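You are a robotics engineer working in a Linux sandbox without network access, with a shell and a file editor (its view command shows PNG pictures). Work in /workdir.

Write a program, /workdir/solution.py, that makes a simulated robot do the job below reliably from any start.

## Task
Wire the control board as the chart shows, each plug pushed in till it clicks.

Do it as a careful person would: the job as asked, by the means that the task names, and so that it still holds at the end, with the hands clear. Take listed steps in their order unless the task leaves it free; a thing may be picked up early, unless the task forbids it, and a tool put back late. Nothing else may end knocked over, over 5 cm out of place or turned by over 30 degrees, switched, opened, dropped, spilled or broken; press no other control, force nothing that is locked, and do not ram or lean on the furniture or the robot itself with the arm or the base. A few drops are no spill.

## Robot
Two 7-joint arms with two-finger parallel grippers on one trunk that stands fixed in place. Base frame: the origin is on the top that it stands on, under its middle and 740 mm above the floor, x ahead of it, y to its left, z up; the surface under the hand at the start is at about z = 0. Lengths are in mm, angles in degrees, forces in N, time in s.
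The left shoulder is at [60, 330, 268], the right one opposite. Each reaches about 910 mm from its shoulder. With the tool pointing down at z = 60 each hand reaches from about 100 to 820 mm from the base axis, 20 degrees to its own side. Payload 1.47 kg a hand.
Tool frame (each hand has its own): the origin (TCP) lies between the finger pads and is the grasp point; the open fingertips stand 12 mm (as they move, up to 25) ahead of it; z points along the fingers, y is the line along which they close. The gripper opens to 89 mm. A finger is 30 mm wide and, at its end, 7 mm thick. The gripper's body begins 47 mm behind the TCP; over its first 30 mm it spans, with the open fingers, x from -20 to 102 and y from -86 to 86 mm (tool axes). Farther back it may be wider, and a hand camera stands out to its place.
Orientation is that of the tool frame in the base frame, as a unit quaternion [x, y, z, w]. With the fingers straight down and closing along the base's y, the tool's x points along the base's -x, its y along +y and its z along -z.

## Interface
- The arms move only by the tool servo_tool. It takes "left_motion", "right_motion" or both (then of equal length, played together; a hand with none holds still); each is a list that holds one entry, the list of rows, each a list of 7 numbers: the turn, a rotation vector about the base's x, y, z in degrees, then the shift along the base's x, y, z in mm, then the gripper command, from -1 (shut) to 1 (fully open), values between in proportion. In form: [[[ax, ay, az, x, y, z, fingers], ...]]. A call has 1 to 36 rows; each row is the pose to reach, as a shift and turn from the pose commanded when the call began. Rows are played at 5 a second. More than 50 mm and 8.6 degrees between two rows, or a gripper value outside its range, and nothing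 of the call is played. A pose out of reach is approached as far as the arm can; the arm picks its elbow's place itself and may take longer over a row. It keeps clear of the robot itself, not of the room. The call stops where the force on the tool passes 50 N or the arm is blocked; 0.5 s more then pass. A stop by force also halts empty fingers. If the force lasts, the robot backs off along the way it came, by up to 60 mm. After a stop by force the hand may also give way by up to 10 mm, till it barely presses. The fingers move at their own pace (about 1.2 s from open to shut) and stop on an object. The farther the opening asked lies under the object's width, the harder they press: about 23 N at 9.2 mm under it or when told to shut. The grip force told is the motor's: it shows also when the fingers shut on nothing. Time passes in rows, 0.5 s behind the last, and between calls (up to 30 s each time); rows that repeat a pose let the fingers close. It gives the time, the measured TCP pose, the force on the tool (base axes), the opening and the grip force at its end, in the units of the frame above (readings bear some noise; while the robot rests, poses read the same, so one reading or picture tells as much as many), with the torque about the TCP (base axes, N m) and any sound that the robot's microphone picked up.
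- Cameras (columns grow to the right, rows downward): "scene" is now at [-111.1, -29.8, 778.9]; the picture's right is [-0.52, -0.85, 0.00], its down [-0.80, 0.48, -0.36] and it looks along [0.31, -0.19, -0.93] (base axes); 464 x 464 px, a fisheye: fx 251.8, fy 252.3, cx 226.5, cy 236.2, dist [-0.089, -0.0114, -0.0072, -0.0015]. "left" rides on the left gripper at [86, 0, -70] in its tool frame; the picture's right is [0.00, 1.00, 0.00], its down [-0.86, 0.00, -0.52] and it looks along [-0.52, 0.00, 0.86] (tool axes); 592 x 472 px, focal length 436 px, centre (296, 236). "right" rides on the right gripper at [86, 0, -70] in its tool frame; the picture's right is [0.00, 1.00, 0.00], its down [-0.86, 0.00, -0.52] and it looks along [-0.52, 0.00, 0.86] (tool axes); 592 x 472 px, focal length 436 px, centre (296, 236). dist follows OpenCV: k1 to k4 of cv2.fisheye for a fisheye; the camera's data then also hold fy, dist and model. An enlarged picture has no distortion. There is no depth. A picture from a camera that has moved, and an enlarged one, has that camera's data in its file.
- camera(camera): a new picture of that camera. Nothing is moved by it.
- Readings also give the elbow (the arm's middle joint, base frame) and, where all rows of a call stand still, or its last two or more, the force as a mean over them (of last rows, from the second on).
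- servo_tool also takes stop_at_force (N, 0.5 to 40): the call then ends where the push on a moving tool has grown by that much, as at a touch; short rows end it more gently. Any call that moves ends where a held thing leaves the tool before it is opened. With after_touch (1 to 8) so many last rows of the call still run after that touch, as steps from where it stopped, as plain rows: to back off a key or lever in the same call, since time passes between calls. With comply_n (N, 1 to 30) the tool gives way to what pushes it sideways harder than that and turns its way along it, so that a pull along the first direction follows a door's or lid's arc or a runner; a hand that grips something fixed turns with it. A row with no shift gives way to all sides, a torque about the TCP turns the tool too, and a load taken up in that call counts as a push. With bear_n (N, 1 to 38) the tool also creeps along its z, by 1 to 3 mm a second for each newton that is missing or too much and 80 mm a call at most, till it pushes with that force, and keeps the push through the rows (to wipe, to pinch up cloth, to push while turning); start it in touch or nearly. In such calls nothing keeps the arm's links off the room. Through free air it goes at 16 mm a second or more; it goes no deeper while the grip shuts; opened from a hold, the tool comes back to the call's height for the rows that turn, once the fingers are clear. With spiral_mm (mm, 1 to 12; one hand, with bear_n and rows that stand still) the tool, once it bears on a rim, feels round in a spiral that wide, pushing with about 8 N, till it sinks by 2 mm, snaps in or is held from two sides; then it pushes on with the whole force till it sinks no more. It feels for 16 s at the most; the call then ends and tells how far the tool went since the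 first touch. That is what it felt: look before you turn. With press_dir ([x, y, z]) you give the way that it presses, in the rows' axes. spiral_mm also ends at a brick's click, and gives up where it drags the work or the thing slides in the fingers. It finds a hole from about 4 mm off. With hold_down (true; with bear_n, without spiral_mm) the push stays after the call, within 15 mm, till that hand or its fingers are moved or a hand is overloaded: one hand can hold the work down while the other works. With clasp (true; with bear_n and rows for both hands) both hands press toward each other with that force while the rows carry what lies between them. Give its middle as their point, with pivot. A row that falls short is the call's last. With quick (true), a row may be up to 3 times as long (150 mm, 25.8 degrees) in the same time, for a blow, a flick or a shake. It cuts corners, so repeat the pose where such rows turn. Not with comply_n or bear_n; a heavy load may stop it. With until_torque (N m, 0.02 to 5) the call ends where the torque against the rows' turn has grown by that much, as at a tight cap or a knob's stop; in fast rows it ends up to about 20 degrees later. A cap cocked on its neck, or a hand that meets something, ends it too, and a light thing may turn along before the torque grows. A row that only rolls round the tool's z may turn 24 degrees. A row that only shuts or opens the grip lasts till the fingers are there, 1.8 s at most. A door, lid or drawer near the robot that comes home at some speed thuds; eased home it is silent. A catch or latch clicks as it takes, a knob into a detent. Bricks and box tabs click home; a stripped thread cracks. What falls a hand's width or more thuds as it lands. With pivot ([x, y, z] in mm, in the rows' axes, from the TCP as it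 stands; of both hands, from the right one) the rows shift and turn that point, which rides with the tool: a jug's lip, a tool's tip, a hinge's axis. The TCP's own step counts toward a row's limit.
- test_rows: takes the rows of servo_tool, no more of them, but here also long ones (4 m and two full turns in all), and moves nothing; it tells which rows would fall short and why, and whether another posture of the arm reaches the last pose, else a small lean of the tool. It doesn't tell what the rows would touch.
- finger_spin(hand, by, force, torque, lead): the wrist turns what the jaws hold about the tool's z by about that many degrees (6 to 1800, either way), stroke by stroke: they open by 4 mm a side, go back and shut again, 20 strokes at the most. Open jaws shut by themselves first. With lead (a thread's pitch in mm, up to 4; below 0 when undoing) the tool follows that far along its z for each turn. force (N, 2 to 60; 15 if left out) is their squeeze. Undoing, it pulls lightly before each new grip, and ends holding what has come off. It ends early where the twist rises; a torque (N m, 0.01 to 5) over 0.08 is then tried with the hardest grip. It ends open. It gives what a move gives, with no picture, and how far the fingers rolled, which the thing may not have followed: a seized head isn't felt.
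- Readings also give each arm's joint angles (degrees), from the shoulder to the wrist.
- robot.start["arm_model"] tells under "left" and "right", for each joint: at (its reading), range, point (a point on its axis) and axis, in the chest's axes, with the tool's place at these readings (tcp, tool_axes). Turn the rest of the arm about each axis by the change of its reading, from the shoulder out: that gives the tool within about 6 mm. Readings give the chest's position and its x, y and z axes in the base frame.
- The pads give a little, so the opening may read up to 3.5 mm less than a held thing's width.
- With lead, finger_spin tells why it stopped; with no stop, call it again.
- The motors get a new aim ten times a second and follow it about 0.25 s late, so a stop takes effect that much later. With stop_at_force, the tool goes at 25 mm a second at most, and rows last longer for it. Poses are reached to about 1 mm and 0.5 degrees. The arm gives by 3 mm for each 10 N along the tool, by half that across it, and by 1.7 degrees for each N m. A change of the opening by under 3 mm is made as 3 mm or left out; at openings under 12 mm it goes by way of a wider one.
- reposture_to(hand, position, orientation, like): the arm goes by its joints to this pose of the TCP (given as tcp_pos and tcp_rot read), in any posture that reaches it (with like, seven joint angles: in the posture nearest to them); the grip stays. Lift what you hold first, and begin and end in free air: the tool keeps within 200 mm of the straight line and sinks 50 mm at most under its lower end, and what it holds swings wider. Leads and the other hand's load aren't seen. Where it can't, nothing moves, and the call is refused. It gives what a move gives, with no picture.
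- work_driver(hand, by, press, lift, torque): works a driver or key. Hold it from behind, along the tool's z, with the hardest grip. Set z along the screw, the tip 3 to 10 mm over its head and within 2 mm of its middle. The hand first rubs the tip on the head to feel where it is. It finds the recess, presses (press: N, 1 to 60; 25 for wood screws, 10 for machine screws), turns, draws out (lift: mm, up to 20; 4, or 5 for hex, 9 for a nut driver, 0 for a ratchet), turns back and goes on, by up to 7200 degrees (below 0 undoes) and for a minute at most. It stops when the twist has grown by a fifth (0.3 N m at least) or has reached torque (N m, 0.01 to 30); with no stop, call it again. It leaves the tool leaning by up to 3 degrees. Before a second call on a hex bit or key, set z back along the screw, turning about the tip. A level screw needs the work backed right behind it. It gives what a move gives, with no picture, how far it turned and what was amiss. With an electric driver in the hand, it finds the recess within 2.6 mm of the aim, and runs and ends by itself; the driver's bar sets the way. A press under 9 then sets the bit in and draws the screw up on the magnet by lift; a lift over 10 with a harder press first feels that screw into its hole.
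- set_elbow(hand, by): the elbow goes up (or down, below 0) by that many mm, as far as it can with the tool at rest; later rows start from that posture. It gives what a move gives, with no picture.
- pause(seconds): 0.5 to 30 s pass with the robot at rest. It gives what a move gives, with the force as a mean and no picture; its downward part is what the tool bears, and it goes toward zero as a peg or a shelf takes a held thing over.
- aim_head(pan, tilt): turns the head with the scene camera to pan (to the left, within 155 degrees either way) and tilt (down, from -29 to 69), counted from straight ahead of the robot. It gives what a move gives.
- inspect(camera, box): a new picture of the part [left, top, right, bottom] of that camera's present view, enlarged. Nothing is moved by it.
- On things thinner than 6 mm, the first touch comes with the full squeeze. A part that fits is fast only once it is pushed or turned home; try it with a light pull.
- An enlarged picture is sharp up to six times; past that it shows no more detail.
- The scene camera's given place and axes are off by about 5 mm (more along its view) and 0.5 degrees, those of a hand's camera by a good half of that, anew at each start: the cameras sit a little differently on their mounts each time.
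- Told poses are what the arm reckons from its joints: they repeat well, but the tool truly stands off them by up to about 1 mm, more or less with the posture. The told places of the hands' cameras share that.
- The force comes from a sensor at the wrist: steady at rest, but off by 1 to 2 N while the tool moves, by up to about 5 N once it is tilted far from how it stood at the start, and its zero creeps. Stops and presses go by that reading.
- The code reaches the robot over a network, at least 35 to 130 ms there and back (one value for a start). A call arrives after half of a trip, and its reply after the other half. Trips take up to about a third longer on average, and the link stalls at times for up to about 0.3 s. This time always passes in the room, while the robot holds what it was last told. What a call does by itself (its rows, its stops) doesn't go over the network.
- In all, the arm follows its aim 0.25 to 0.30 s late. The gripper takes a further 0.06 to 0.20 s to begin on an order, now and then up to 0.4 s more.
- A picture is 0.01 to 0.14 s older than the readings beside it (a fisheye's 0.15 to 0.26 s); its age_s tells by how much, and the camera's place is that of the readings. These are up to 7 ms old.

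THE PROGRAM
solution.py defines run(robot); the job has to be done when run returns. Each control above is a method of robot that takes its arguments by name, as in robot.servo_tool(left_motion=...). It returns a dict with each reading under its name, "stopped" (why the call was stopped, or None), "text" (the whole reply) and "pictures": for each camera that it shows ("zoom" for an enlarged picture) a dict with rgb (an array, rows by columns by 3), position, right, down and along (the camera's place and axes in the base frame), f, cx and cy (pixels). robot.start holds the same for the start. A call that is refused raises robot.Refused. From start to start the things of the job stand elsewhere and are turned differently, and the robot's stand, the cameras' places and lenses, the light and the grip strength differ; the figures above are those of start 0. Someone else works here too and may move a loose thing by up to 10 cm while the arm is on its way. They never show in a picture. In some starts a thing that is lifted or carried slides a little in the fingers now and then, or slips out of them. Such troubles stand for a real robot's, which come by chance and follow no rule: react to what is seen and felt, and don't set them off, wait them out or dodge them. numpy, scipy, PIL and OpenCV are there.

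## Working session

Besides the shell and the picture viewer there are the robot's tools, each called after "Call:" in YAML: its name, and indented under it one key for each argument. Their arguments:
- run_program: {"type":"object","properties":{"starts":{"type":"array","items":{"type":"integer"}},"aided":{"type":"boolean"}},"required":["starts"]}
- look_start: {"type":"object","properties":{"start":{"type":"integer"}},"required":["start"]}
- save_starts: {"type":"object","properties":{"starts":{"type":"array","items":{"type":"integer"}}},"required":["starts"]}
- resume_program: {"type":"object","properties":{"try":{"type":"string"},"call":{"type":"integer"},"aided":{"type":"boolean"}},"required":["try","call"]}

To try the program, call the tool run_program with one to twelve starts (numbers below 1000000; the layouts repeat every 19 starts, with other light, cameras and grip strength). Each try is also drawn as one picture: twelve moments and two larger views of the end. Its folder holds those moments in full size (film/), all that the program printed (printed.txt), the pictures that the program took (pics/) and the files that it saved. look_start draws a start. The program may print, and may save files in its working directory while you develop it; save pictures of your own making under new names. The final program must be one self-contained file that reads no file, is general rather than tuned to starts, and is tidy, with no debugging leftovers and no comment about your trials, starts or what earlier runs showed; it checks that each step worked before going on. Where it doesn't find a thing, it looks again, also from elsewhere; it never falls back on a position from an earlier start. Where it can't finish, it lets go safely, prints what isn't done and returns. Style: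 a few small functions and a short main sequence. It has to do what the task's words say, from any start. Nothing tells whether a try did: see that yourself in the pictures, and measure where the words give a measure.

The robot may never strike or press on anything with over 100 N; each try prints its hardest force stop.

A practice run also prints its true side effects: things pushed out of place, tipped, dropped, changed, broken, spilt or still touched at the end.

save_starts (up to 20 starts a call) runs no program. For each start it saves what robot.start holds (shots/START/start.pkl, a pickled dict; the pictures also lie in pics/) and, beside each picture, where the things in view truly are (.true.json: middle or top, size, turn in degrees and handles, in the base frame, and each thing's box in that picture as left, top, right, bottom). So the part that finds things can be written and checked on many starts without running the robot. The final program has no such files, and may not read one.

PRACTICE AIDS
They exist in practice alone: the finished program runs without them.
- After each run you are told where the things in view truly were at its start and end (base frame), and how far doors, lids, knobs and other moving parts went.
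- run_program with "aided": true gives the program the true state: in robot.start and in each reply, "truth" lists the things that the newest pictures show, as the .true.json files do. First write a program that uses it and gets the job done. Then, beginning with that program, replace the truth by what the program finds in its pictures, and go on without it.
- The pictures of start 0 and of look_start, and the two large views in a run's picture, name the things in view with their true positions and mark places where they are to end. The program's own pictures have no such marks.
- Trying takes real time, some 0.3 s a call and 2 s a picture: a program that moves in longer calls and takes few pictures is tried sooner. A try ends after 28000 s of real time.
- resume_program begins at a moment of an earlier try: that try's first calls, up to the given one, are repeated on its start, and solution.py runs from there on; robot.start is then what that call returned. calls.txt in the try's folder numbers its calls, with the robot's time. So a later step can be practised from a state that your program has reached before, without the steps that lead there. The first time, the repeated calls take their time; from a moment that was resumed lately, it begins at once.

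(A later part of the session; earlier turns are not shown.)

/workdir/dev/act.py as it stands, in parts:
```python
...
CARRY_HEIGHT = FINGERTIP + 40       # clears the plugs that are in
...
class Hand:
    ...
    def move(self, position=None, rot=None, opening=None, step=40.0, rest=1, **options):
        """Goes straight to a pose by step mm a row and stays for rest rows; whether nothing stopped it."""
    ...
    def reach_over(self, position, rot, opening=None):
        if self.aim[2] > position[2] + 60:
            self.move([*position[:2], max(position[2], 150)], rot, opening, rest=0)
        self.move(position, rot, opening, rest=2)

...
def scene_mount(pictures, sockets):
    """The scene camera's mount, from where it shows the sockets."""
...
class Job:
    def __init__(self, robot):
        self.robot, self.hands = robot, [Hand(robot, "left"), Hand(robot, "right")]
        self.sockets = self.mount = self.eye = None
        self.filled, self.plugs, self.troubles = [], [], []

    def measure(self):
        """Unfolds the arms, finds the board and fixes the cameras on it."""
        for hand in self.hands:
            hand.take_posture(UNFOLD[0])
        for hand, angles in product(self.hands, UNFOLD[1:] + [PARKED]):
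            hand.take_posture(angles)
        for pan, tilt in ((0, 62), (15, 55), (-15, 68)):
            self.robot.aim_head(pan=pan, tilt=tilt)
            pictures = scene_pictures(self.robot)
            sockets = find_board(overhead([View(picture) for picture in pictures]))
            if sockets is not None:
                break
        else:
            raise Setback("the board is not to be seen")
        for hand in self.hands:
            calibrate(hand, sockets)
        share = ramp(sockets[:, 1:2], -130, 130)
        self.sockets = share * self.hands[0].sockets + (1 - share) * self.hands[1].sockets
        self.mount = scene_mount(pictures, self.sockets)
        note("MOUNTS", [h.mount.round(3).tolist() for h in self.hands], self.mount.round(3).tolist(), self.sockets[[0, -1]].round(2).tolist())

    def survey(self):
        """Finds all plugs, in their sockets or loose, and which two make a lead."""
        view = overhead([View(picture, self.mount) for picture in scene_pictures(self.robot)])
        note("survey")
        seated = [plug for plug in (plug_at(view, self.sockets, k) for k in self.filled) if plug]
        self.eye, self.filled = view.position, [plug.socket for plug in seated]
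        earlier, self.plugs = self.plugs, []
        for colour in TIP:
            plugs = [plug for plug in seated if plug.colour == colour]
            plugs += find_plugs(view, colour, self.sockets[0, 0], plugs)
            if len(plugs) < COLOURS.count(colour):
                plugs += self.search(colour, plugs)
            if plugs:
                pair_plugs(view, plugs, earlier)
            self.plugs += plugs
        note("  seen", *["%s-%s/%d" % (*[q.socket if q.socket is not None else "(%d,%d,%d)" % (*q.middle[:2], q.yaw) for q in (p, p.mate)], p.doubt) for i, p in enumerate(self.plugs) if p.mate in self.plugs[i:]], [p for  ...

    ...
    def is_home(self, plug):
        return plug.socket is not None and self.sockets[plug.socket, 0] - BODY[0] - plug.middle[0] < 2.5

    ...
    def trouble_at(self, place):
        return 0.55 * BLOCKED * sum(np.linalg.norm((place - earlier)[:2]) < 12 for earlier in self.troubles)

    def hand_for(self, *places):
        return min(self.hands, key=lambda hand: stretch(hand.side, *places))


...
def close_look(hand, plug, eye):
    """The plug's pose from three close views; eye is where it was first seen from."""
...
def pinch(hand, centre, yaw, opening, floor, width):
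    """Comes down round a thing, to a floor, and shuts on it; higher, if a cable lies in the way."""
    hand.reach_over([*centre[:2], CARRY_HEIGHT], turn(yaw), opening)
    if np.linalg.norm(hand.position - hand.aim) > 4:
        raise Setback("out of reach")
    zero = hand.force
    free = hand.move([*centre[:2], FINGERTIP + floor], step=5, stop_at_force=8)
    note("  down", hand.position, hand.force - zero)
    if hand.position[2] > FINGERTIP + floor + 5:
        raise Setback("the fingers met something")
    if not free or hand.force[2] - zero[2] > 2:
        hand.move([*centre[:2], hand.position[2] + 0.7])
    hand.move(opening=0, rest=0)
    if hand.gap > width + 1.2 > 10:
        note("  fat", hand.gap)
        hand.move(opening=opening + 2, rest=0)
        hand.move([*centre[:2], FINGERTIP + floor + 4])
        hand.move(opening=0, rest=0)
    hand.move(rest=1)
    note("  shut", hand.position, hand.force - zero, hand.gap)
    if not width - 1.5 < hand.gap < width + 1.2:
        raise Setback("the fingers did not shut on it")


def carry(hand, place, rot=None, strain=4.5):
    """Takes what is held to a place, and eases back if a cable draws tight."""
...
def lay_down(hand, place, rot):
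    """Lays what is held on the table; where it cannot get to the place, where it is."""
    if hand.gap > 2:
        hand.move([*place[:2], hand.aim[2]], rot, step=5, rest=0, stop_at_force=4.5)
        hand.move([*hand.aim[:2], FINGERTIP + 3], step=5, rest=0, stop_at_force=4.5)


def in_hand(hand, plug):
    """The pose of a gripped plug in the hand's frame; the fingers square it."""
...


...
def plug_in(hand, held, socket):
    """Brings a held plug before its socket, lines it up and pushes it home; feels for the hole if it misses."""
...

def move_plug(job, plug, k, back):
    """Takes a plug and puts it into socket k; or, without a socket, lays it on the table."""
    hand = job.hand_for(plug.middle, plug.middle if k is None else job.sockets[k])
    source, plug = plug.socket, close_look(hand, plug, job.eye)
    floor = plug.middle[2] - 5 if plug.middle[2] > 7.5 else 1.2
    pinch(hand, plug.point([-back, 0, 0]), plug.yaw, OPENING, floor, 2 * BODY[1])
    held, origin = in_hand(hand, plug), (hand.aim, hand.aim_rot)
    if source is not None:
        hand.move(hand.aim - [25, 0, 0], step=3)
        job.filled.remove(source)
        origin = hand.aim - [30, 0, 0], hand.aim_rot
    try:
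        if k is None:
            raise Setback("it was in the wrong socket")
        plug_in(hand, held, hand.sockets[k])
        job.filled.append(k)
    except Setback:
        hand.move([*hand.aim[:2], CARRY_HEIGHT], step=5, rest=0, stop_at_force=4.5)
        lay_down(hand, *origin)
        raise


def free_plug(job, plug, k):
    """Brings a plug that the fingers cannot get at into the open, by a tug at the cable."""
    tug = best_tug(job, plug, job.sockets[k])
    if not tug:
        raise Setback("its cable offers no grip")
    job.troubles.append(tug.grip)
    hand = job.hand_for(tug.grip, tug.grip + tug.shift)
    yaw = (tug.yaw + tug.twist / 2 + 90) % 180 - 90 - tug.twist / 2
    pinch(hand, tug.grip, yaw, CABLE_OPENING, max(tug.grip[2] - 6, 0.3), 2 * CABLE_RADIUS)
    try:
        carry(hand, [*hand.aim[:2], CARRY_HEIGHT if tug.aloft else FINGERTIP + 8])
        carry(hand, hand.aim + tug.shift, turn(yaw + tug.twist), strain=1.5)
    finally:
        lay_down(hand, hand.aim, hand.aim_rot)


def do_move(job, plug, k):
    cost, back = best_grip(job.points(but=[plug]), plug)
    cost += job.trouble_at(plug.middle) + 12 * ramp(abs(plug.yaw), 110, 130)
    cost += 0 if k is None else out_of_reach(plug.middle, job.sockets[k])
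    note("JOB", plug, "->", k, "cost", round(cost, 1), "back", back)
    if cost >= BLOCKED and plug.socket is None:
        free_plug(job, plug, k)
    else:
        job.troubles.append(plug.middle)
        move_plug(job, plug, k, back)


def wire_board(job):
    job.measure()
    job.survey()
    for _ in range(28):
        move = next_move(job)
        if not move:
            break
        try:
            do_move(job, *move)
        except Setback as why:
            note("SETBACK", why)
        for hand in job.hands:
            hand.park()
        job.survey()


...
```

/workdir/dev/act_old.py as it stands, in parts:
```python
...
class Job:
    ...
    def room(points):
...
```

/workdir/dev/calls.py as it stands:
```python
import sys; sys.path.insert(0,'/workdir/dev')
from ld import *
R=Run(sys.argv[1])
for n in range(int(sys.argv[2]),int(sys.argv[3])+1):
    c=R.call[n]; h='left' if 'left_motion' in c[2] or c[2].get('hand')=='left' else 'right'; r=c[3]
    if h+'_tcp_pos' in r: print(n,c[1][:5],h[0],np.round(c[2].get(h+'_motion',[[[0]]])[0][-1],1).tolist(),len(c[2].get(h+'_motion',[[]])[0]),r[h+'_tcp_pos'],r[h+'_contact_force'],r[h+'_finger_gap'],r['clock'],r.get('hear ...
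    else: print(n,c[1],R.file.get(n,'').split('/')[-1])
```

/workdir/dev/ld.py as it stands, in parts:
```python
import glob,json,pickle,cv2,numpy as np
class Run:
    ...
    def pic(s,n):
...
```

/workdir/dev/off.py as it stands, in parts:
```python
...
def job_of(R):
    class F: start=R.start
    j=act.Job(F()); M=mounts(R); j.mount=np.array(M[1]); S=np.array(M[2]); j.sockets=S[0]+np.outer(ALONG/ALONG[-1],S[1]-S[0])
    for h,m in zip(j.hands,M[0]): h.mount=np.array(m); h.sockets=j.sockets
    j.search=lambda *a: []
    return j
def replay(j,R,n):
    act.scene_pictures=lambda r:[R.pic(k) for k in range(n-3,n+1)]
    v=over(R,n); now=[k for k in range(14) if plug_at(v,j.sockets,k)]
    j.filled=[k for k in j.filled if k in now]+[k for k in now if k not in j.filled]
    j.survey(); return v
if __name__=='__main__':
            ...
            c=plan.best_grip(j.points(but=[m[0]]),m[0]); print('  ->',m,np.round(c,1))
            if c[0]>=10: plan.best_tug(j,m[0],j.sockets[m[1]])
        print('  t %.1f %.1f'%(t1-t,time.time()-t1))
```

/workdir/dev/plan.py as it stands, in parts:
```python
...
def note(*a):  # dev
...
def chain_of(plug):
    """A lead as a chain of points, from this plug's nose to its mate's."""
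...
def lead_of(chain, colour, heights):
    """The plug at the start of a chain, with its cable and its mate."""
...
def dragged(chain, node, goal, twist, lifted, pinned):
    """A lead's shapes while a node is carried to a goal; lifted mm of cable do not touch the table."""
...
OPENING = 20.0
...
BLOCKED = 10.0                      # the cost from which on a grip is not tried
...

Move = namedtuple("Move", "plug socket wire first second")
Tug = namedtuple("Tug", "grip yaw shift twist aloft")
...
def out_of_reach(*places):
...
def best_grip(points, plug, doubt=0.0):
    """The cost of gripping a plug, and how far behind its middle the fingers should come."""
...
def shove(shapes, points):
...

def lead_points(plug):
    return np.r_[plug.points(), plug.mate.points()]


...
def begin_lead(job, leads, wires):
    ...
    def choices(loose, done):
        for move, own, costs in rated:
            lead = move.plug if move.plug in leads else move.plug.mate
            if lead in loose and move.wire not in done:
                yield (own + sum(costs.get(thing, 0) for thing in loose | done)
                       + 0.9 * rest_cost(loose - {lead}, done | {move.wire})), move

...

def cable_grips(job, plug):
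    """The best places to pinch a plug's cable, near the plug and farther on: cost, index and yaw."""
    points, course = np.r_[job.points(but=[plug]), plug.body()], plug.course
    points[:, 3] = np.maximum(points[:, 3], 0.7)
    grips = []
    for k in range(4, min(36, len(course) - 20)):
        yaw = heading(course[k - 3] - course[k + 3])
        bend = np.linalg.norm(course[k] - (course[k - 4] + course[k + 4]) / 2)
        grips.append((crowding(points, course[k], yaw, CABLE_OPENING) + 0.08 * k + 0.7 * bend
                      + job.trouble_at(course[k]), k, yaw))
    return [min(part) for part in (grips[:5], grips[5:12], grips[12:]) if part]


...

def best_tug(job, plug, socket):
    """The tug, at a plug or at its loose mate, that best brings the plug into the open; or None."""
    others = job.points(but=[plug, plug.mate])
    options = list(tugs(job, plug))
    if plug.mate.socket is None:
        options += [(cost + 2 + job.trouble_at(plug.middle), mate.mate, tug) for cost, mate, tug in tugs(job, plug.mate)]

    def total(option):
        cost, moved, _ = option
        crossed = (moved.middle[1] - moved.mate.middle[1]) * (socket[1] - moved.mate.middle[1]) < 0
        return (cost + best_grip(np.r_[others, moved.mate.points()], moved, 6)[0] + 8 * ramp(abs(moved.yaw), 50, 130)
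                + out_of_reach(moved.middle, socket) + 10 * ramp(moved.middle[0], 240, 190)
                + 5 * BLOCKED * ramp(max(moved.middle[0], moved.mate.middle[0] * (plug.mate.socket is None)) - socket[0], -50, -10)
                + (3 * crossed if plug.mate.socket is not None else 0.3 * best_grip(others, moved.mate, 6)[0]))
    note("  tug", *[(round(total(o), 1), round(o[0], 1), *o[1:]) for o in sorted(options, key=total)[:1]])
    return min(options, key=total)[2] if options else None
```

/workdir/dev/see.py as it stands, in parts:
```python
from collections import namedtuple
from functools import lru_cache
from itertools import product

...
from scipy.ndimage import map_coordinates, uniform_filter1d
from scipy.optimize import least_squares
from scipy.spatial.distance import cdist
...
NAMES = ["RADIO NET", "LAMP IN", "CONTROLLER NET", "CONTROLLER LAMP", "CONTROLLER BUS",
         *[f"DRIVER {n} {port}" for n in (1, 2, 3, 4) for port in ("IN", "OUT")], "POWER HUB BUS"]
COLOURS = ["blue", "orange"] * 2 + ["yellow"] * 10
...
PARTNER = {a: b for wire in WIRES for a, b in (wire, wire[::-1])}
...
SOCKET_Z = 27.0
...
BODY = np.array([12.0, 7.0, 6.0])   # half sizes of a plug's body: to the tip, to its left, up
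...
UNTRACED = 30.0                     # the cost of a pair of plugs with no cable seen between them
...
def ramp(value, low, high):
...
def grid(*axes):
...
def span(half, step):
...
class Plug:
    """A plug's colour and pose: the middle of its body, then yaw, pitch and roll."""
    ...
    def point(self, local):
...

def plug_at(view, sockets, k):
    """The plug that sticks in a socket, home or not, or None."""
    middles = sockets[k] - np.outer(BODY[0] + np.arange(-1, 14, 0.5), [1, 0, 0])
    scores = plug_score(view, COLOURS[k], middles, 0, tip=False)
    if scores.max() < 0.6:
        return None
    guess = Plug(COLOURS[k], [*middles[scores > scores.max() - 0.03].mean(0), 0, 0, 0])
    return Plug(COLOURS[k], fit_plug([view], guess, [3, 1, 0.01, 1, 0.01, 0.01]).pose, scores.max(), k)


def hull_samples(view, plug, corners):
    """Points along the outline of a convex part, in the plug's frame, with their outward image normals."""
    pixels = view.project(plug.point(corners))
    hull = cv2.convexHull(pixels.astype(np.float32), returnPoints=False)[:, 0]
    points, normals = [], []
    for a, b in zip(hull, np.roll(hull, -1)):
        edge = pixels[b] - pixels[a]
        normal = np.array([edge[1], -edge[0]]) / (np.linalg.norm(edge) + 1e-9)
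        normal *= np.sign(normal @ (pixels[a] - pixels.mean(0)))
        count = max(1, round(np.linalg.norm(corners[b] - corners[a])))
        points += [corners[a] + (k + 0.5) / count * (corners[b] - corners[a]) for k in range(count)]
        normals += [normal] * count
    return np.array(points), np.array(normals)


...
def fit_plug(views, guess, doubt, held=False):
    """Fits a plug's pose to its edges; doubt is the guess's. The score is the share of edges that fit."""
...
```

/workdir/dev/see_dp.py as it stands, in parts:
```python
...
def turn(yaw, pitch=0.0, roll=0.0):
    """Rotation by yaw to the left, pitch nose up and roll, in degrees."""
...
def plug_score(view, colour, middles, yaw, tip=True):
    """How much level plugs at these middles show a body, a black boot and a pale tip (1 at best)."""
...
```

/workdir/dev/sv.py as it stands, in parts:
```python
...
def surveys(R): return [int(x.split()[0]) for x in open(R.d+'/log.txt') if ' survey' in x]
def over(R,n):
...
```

```bash
cd /workdir; grep -h '!!' runs/017_start27/log.txt runs/017_start28/log.txt runs/01[678]*/log.txt | grep -v "changed by as much\|it sank\|\]  pop" | sort | uniq | cut -c1-200; cat > dev/q3.py <<'E'
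import sys,glob; sys.path.insert(0,'/workdir/dev')
from off import *
from multiprocessing import Pool
def f(d):
    R=Run(d); j=job_of(R); out=[]
    for n in surveys(R)[::3]:
        v=over(R,n)
        for k in range(14):
            best=-9
            for yaw in (-12,-6,0,6,12):
                middles=j.sockets[k]+turn(yaw).apply(-np.outer(BODY[0]+np.arange(-1,14,.5),[1,0,0]))
                s=plug_score(v,COLOURS[k],middles,yaw,tip=False).max()
                if yaw==0: s0=s
                best=max(best,s)
            out.append((round(best,2),round(s0,2),d[5:],n,k))
    return out
if __name__=='__main__':
    o=sum(Pool(12).map(f,glob.glob('runs/01[678]_*')),[])
    print(np.histogram([x[0] for x in o],np.arange(-1,1.1,.1))[0])
    print([x for x in o if 0.1<x[0]<0.75][:60])
E
nproc; OMP_NUM_THREADS=1 python3 dev/q3.py
```

```text
      !! 1015 servo_tool [] stopped in row 2 (right hand): the held thing left the tool; the commanded pose is now the measured  None
      !! 1441 servo_tool [] stopped in row 5 (right hand): the force on the tool passed its limit at 50 N (the readings are from None
      !! 1462 servo_tool [] stopped in row 5 (right hand): the force on the tool passed its limit at 50 N (the readings are from None
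      !! 432 servo_tool [] stopped in row 4 (left hand): the held thing left the tool; the commanded pose is now the measured o None
      !! 621 servo_tool [] stopped in row 1 (right hand): the force on the tool passed its limit at 50 N (the readings are from None
2
[  0   0   0   0   0  29 191 338 163  68  55  19   6   5   0   0   0   0  10 806]
[(0.17, 0.14, '018_start32', 47, 1), (0.18, 0.15, '018_start32', 149, 1), (0.17, 0.15, '018_start32', 263, 1), (0.19, 0.13, '018_start32', 361, 1), (0.24, 0.08, '017_start28', 760, 9), (0.19, 0.16, '018_start36', 47, 1), (0.17, 0.14, '018_start36', 151, 1), (0.18, 0.17, '018_start36', 246, 1), (0.17, 0.14, '018_start36', 347, 1), (0.28, 0.2, '017_start26', 47, 1), (0.29, 0.21, '017_start26', 144, 1), (0.12, 0.12, '017_start26', 144, 3), (0.28, 0.21, '017_start26', 227, 1), (0.31, 0.24, '016_start21', 47, 1), (0.16, 0.11, '016_start21', 47, 3), (0.31, 0.24, '016_start21', 149, 1), (0.17, 0.11, '016_start21', 149, 3), (0.3, 0.22, '016_start21', 249, 1), (0.16, 0.08, '016_start21', 249, 3), (0.3, 0.23, '016_start21', 360, 1), (0.19, 0.14, '016_start21', 360, 3), (0.35, 0.26, '016_start21', 457, 1), (0.21, 0.15, '016_start21', 457, 3), (0.11, 0.05, '016_start23', 47, 1), (0.14, 0.05, '017_start22', 145, 11), (0.16, 0.05, '017_start22', 245, 11), (0.15, 0.05, '017_start22', 330, 11), (0.2, 0.15, '017_start29', 446, 11)]
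```

```bash
cd /workdir; python3 dev/calls.py runs/017_start27 1438 1443 | cut -c1-200; python3 dev/calls.py runs/017_start28 617 624 | cut -c1-200; python3 - <<'E'
import sys; sys.path.insert(0,'dev')
from ld import *
R=Run('runs/017_start27'); print(R.call[1441][3]['stopped']); R=Run('runs/017_start28'); print(R.call[621][3]['stopped'])
E
```

```text
1438 inspect 1484_zoom.png
1439 inspect 1485_zoom.png
1440 servo r [0.4, 0.2, -17.3, 15.5, 191.1, -130.0, -0.7] 6 [397.3, -90.7, 149.4] [0.1, 0.1, 0.3] 12.0 1935.1  
1441 servo r [0.0, 0.0, 0.0, 0.0, 0.0, -85.0, -0.7] 5 [397.2, -90.2, 69.2] [0.2, 0.3, 1.0] 12.0 1936.5  stopped in row
1442 servo r [0.0, 0.0, 0.0, -0.0, -0.4, -43.9, -0.7] 10 [397.0, -90.1, 69.2] [-0.7, 0.3, 1.4] 12.0 1937.5  stopped in row
1443 servo r [0.0, 0.0, 0.0, 0.0, 0.0, 60.8, -0.7] 13 [397.5, -90.1, 129.6] [-0.2, 0.4, 0.5] 12.0 1940.7  
617 inspect 662_zoom.png
618 servo r [0.4, 0.5, -11.7, -32.0, 204.5, -129.6, -0.7] 7 [349.3, -76.2, 150.2] [0.2, -0.3, 0.8] 10.8 890.5  
619 servo r [0.0, 0.0, 0.0, 0.0, 0.0, -85.0, -0.7] 5 [350.0, -76.6, 65.2] [0.2, -0.4, 0.4] 10.8 892.1  
620 servo r [0.0, 0.0, 0.0, 0.0, 0.0, -39.7, -0.7] 9 [349.5, -76.7, 25.5] [0.3, -0.1, -0.1] 10.8 894.7  
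621 servo r [0.0, 0.0, 0.0, 0.0, 0.0, 0.0, -1.0] 1 [350.4, -75.3, 25.4] [0.5, -0.6, 1.2] 2.9 895.8  stopped in row
622 servo r [0.0, 0.0, 0.0, 0.0, 0.0, 0.0, -1.0] 2 [350.4, -75.3, 25.5] [0.3, -0.5, 0.7] 2.9 896.9  
623 servo r [0.0, 0.0, 0.0, 0.0, 0.0, 39.6, -1.0] 8 [350.2, -75.7, 40.6] [0.4, 0.3, -2.0] 2.9 898.5  stopped in row
624 servo r [0.0, 0.0, 0.0, 0.2, 0.4, -15.2, -1.0] 3 [350.0, -75.1, 25.5] [-2.0, 0.2, 0.7] 2.9 899.9  
stopped in row 5 (right hand): the force on the tool passed its limit at 50 N (the readings are from after the stop); the commanded pose is now the measured one
stopped in row 1 (right hand): the force on the tool passed its limit at 50 N (the readings are from after the stop); the commanded pose is now the measured one
```

```bash
cd /workdir; python3 - <<'E'
import re
s=open('dev/see.py').read()
a=s.index('def plug_at('); b=s.index('def hull_samples')
s=s[:a]+'''def plug_at(view, sockets, k):
    """The plug that sticks in a socket, home or not, or None."""
    outs, yaws = BODY[0] + np.arange(-1, 14, 0.5), span(12, 6)
    scores = np.array([plug_score(view, COLOURS[k], sockets[k] - np.outer(outs, turn(yaw).apply([1, 0, 0])), yaw, tip=False)
                       for yaw in yaws])
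    if scores.max() < 0.6:
        return None
    yaw, out = grid(yaws, outs)[scores > scores.max() - 0.03].mean(0)
    guess = Plug(COLOURS[k], [*(sockets[k] - turn(yaw).apply([out, 0, 0])), yaw, 0, 0])
    return Plug(COLOURS[k], fit_plug([view], guess, [3, 1, 0.01, 3, 0.01, 0.01]).pose, scores.max(), k)


'''+s[b:]
s=s.replace("from scipy.optimize import least_squares","from scipy.optimize import least_squares, linear_sum_assignment").replace("from functools import lru_cache\n","").replace("from collections import namedtuple","from collections import Counter, namedtuple")
open('dev/see.py','w').write(s)

s=open('dev/plan.py').read()
s=s.replace('''Move = namedtuple("Move", "plug socket wire first second")''','''# The wires from the middle outward, inner socket first, and how far left of the middle each one's lead waits.
LANES = {(7, 10): 0, (8, 11): -112, (12, 13): -204, (9, 6): 112, (5, 4): 204, (3, 1): 296, (2, 0): 388}

Move = namedtuple("Move", "plug socket place")  # with a place, the plug is laid there and not put in''')
a=s.index('def lead_points('); b=s.index('def cable_grips')
s=s[:a]+'''def lane_places(job):
    """By socket, for the leads that are not begun: the plug meant for it and the y where it should wait."""
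    wires = [wire for wire in LANES if job.seated.keys().isdisjoint(wire)]
    leads = [sorted((plug, plug.mate), key=lambda end: -end.middle[1]) for n, plug in enumerate(job.plugs)
             if plug.mate in job.plugs[n:] and plug.socket is None and plug.mate.socket is None]
    lanes = [job.sockets[[7, 10], 1].mean() + LANES[wire] for wire in wires]
    costs = np.reshape([((left.middle[1] + right.middle[1]) / 2 - lane) ** 2 + 1e7 * (left.colour != COLOURS[wire[0]])
                        for left, right in leads for wire, lane in zip(wires, lanes)], (len(leads), len(wires)))
    return {k: (plug, lanes[w] + aside) for n, w in zip(*linear_sum_assignment(costs)) if costs[n, w] < 1e7
            for k, plug, aside in zip(sorted(wires[w]), leads[n], (20, -20))}


def astray(job, plug, k, y):
    """Whether a plug lies too far from where it should wait for socket k; the middle and the ends have more room."""
    left, right = (60 if k in (0, 2) else 30 if k in (7, 10) else 13), (60 if k in (12, 13) else 30 if k in (7, 10) else 13)
    return not (-right < plug.middle[1] - y < left and 38 < job.face - plug.middle[0] < 140 and abs(plug.yaw) < 35)


def shifts(job, plug, k, y):
    """Ways to lay a plug into its lane, and what they cost."""
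    others = job.points(but=[plug, plug.mate])
    own = best_grip(job.points(but=[plug]), plug)[0] + job.trouble_at(plug.middle)
    for back in (60, 80, 100, 120):
        place = np.array([job.face - back, y, BODY[2]])
        shapes = dragged(chain_of(plug), 0, place + [BODY[0], 0, 0], -plug.yaw, 118, False)
        moved = lead_of(shapes[-1], plug.colour, (BODY[2], BODY[2]))
        yield (2 * own + best_grip(np.r_[others, moved.mate.points()], moved, 4)[0] + shove(shapes[:, 6:], others)
               + 0.5 * best_grip(np.r_[others, moved.points()], moved.mate, 4)[0] + out_of_reach(plug.middle, place)
               + abs(place[0] - moved.mate.middle[0]) / 20 + abs(back - 80) / 40), Move(plug, k, place)


def next_move(job):
    """What to do next: mend a plug that is in, clear the lanes, go on with a lead or begin one; or None."""
    for k, plug in job.seated.items():
        if not job.is_home(plug):
            return Move(plug, k, None)
        if plug.mate and plug.doubt < UNTRACED and job.seated.get(PARTNER[k]) is not (None if plug.mate.socket is None else plug.mate):
            return Move(plug, k, job.sockets[k] - [70, 0, SOCKET_Z - BODY[2]])
    waiting = lane_places(job)
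    options = [option for k, (plug, y) in waiting.items() if job.shifted[k] < 3 and astray(job, plug, k, y)
               for option in shifts(job, plug, k, y)]
    note("  options", [(round(c, 1), m.socket) for c, m in sorted(options, key=lambda o: o[0])[:6]], len(options) // 4)
    if options:
        return min(options, key=lambda option: option[0])[1]
    for k, plug in job.seated.items():
        if plug.mate and plug.mate.socket is None and PARTNER[k] not in job.seated:
            return Move(plug.mate, PARTNER[k], None)
    return next((Move(waiting[k][0], k, None) for k, _ in LANES if k in waiting), None)


'''+s[b:]
s=s.replace('''def best_tug(job, plug, socket):''','''def best_tug(job, plug, goal):''').replace("(socket[1] - moved.mate.middle[1])","(goal[1] - moved.mate.middle[1])").replace("out_of_reach(moved.middle, socket)","out_of_reach(moved.middle, goal)").replace(") - socket[0], -50, -10)",") - job.face, -50, -10)")
open('dev/plan.py','w').write(s)

s=open('dev/act.py').read()
s=s.replace('''        self.sockets = self.mount = self.eye = None
        self.filled, self.plugs, self.troubles = [], [], []''','''        self.sockets = self.face = self.mount = self.eye = None
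        self.seated, self.plugs, self.troubles, self.shifted = {}, [], [], Counter()''')
s=s.replace('''        self.mount = scene_mount(pictures, self.sockets)''','''        self.face, self.mount = self.sockets[:, 0].mean(), scene_mount(pictures, self.sockets)''')
s=s.replace('''        seated = [plug for plug in (plug_at(view, self.sockets, k) for k in self.filled) if plug]
        self.eye, self.filled = view.position, [plug.socket for plug in seated]
''','''        seated = [plug for plug in (plug_at(view, self.sockets, k) for k in range(len(NAMES))) if plug]
        self.eye, self.seated = view.position, {plug.socket: plug for plug in seated}
''')
s=s.replace("self.sockets[0, 0]","self.face")
s=s.replace('''        foot = grid([self.face - 9], np.arange(self.sockets[-1, 1] - 50, self.sockets[0, 1] + 40, 3), [10], [1])
        return np.concatenate([foot.reshape(-1, 4)] + [plug.points() for plug in self.plugs if plug not in but])''','''        foot = grid(self.face + np.array([-9, 12]), np.arange(self.sockets[-1, 1] - 50, self.sockets[0, 1] + 40, 3), [10], [1])
        return np.concatenate([foot.reshape(-1, 4)] + [plug.points() for plug in self.plugs if plug not in but])''')
s=s.replace('''    hand.reach_over([*centre[:2], CARRY_HEIGHT], turn(yaw), opening)
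    if np''','''    hand.reach_over([*centre[:2], CARRY_HEIGHT + 25], turn(yaw), opening)
    if np''')
a=s.index('def move_plug('); b=s.index('def free_plug')
s=s[:a]+'''def take_plug(job, hand, listed, back):
    """Grips a plug and draws it out of its socket, or from under a cable; gives its pose in the hand."""
    plug = close_look(hand, listed, job.eye)
    floor = plug.middle[2] - 5 if plug.middle[2] > 7.5 else 1.2
    pinch(hand, plug.point([-back, 0, 0]), plug.yaw, OPENING, floor, 2 * BODY[1])
    held, points = in_hand(hand, plug), job.points(but=[listed])
    ahead, aside = ((points[points[:, 3] < 1, :3] - plug.middle) @ turn(plug.yaw).as_matrix())[:, :2].T
    way = 32 - ahead[(ahead > 0) & (abs(aside) < 12)].min(initial=32)
    if listed.socket is not None:
        hand.move(hand.aim - [25, 0, 0], step=3, stop_at_force=20)
    elif way > 2:
        note("  slide", round(way))
        hand.move(hand.aim + turn(plug.yaw).apply([-way, 0, 1]), step=5, stop_at_force=4.5)
    return held


def move_plug(job, move, back):
    """Takes a plug and puts it into its socket, or lays it at its place."""
    hand = job.hand_for(move.plug.middle, job.sockets[move.socket] if move.place is None else move.place)
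    held = take_plug(job, hand, move.plug, back)
    if move.place is not None:
        try:
            carry(hand, [*hand.aim[:2], CARRY_HEIGHT])
            carry(hand, [*(move.place - held.middle)[:2], CARRY_HEIGHT], turn(0))
        finally:
            lay_down(hand, hand.aim, hand.aim_rot)
        return
    origin = [min(hand.aim[0], job.face - 70), hand.aim[1]], hand.aim_rot
    try:
        plug_in(hand, held, hand.sockets[move.socket])
    except Setback:
        hand.move([*hand.aim[:2], CARRY_HEIGHT], step=5, rest=0, stop_at_force=4.5)
        lay_down(hand, *origin)
        raise


'''+s[b:]
s=s.replace("def free_plug(job, plug, k):","def free_plug(job, plug, goal):").replace("best_tug(job, plug, job.sockets[k])","best_tug(job, plug, goal)")
a=s.index('def do_move('); b=s.index('def wire_board')
s=s[:a]+'''def do_move(job, move):
    plug, goal = move.plug, job.sockets[move.socket] if move.place is None else move.place
    cost, back = best_grip(job.points(but=[plug]), plug)
    cost += job.trouble_at(plug.middle) + 12 * ramp(abs(plug.yaw), 110, 130) + out_of_reach(plug.middle, goal)
    note("JOB", plug, "->", move.socket, move.place, "cost", round(cost, 1), "back", back)
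    if cost >= BLOCKED and plug.socket is None:
        job.shifted[move.socket] += 0.5 * (move.place is not None)
        free_plug(job, plug, goal)
    else:
        job.shifted[move.socket] += move.place is not None
        try:
            move_plug(job, move, back)
        except Setback:
            job.troubles.append(plug.middle)
            raise


'''+s[b:]
s=s.replace("do_move(job, *move)","do_move(job, move)").replace("for _ in range(28):","for _ in range(48):")
open('dev/act.py','w').write(s)
s=open('dev/off.py').read()
s=s.replace("j.search=lambda","j.face=j.sockets[:,0].mean(); j.search=lambda")
s=s.replace("""    v=over(R,n); now=[k for k in range(14) if plug_at(v,j.sockets,k)]
    j.filled=[k for k in j.filled if k in now]+[k for k in now if k not in j.filled]
""","    v=over(R,n)\n").replace("j.sockets[m[1]])","j.sockets[m[1]] if m.place is None else m.place)")
open('dev/off.py','w').write(s)
E
for r in 017_start27 018_start34 016_start23 018_start33; do OMP_NUM_THREADS=1 python3 dev/off.py runs/$r 47 | cut -c1-250; done;  OMP_NUM_THREADS=1 python3 dev/off.py runs/017_start28 507 526 | cut -c1-250
```

```text
== 47
survey
  seen (292,258,29)-(274,296,29)/14 (272,150,0)-(276,190,0)/4 (313,-50,13)-(324,-91,14)/4 (316,-14,-1)-(317,28,0)/4 (294,-294,27)-(274,-257,27)/3 (253,-134,17)-(266,-174,17)/4 (334,94,2)-(333,136,2)/4 [] 14
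  options [(2.1, 6), (3.7, 11), (3.8, 11), (4.0, 4), (4.1, 11), (4.3, 6)] 10
  -> Move(plug=yellow[317.5, 28.5, 6.0, -0.7, 0.0, 0.0]/0.98, socket=6, place=array([300.8,  69.7,   6. ])) [0. 7.]
  t 3.3 0.2
== 47
survey
  seen (310,261,-6)-(315,303,-6)/4 (264,208,20)-(278,169,20)/3 (272,-172,12)-(255,-129,21)/4 (356,-213,-4)-(358,-171,-3)/3 (277,-3,-12)-(280,33,-14)/3 (286,73,6)-(280,115,8)/3 (264,-39,-3)-(262,-81,-4)/3 [] 14
  options [(0.4, 0), (0.6, 0), (1.3, 0), (1.7, 0), (8.4, 1), (9.1, 13)] 12
  -> Move(plug=blue[315.6, 303.5, 6.0, -6.3, -0.0, 0.0]/1.00, socket=0, place=array([319.2, 346.4,   6. ])) [0. 7.]
  t 3.1 0.2
== 47
survey
  seen (383,338,0)-(383,379,0)/3 (393,213,3)-(399,243,-3)/6 (370,162,-21)-(357,122,-20)/6 (319,-208,-3)-(321,-166,-3)/3 (296,-69,4)-(293,-28,2)/3 (353,71,30)-(375,36,30)/3 (355,-7,7)-(361,-49,5)/4 [] 14
  options [(0.4, 0), (0.8, 0), (1.0, 12), (1.0, 0), (1.2, 13), (1.4, 13)] 12
  -> Move(plug=blue[383.0, 379.8, 6.0, 0.1, 0.0, 0.0]/1.00, socket=0, place=array([371.2, 397.1,   6. ])) [0. 7.]
  t 3.3 0.2
== 47
survey
  seen (316,292,21)-(330,252,20)/3 (324,151,10)-(315,193,10)/4 (293,-287,16)-(281,-247,16)/4 (264,-166,-4)-(266,-124,-3)/4 (343,-14,28)-(314,28,35)/3 (344,70,4)-(344,112,4)/4 (329,-116,-64)-(336,-107,-20)/15 [yellow[336.5, -108.0, 6.0, -20.2, -0.0, 0
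  options [(0.1, 0), (0.6, 0), (0.9, 0), (1.2, 0), (1.4, 11), (1.5, 11)] 12
  -> Move(plug=blue[316.7, 292.3, 6.0, 21.2, 0.0, 0.0]/1.00, socket=0, place=array([319.1, 346.8,   6. ])) [0. 7.]
  t 3.2 0.2
== 507
survey
  seen 0-2/6 1-3/8 4-5/6 6-9/5 7-(374,-56,-17)/6 8-11/4 12-13/6 [] 14
  options [] 0
  -> Move(plug=yellow[374.3, -56.8, 6.0, -17.1, -0.0, 0.0]/0.90, socket=10, place=None) [30.  7.]
  tug (34.2, 13.2, yellow[347.9, -57.6, 6.0, -11.2, 0.0, 0.0]/1.00, Tug(grip=array([287.8, -21.8,   2. ]), yaw=-14.392741987432377, shift=array([-28.9,  -8.1,   0. ]), twist=0, aloft=False))
  t 3.0 0.4
== 526
survey
  seen 0-2/5 1-3/9 4-5/7 6-9/5 7-(374,-37,-137)/30 8-11/4 12-13/7 [] 14
  options [] 0
  -> Move(plug=yellow[374.5, -37.4, 6.0, -137.3, 0.0, 0.0]/0.76, socket=10, place=None) [30.  7.]
  tug (69.9, 43.4, yellow[350.7, -28.4, 6.0, -144.0, 0.0, 0.0]/1.00, Tug(grip=array([294.1, -56.1,   2. ]), yaw=26.612337716367712, shift=array([-25. ,  16.5,   0. ]), twist=0, aloft=False))
  t 3.1 0.3
```

```bash
cd /workdir; python3 - <<'E'
s=open('dev/plan.py').read()
s=s.replace('''    own = best_grip(job.points(but=[plug]), plug)[0] + job.trouble_at(plug.middle)
''','''    own = 2 * (best_grip(job.points(but=[plug]), plug)[0] + job.trouble_at(plug.middle))
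    own -= np.sign(y - plug.middle[1]) * y / 100  # of plugs that go the same way, the foremost goes first
''').replace("yield (2 * own + ","yield (own + ")
open('dev/plan.py','w').write(s)
E
```

```text
(no output)
```

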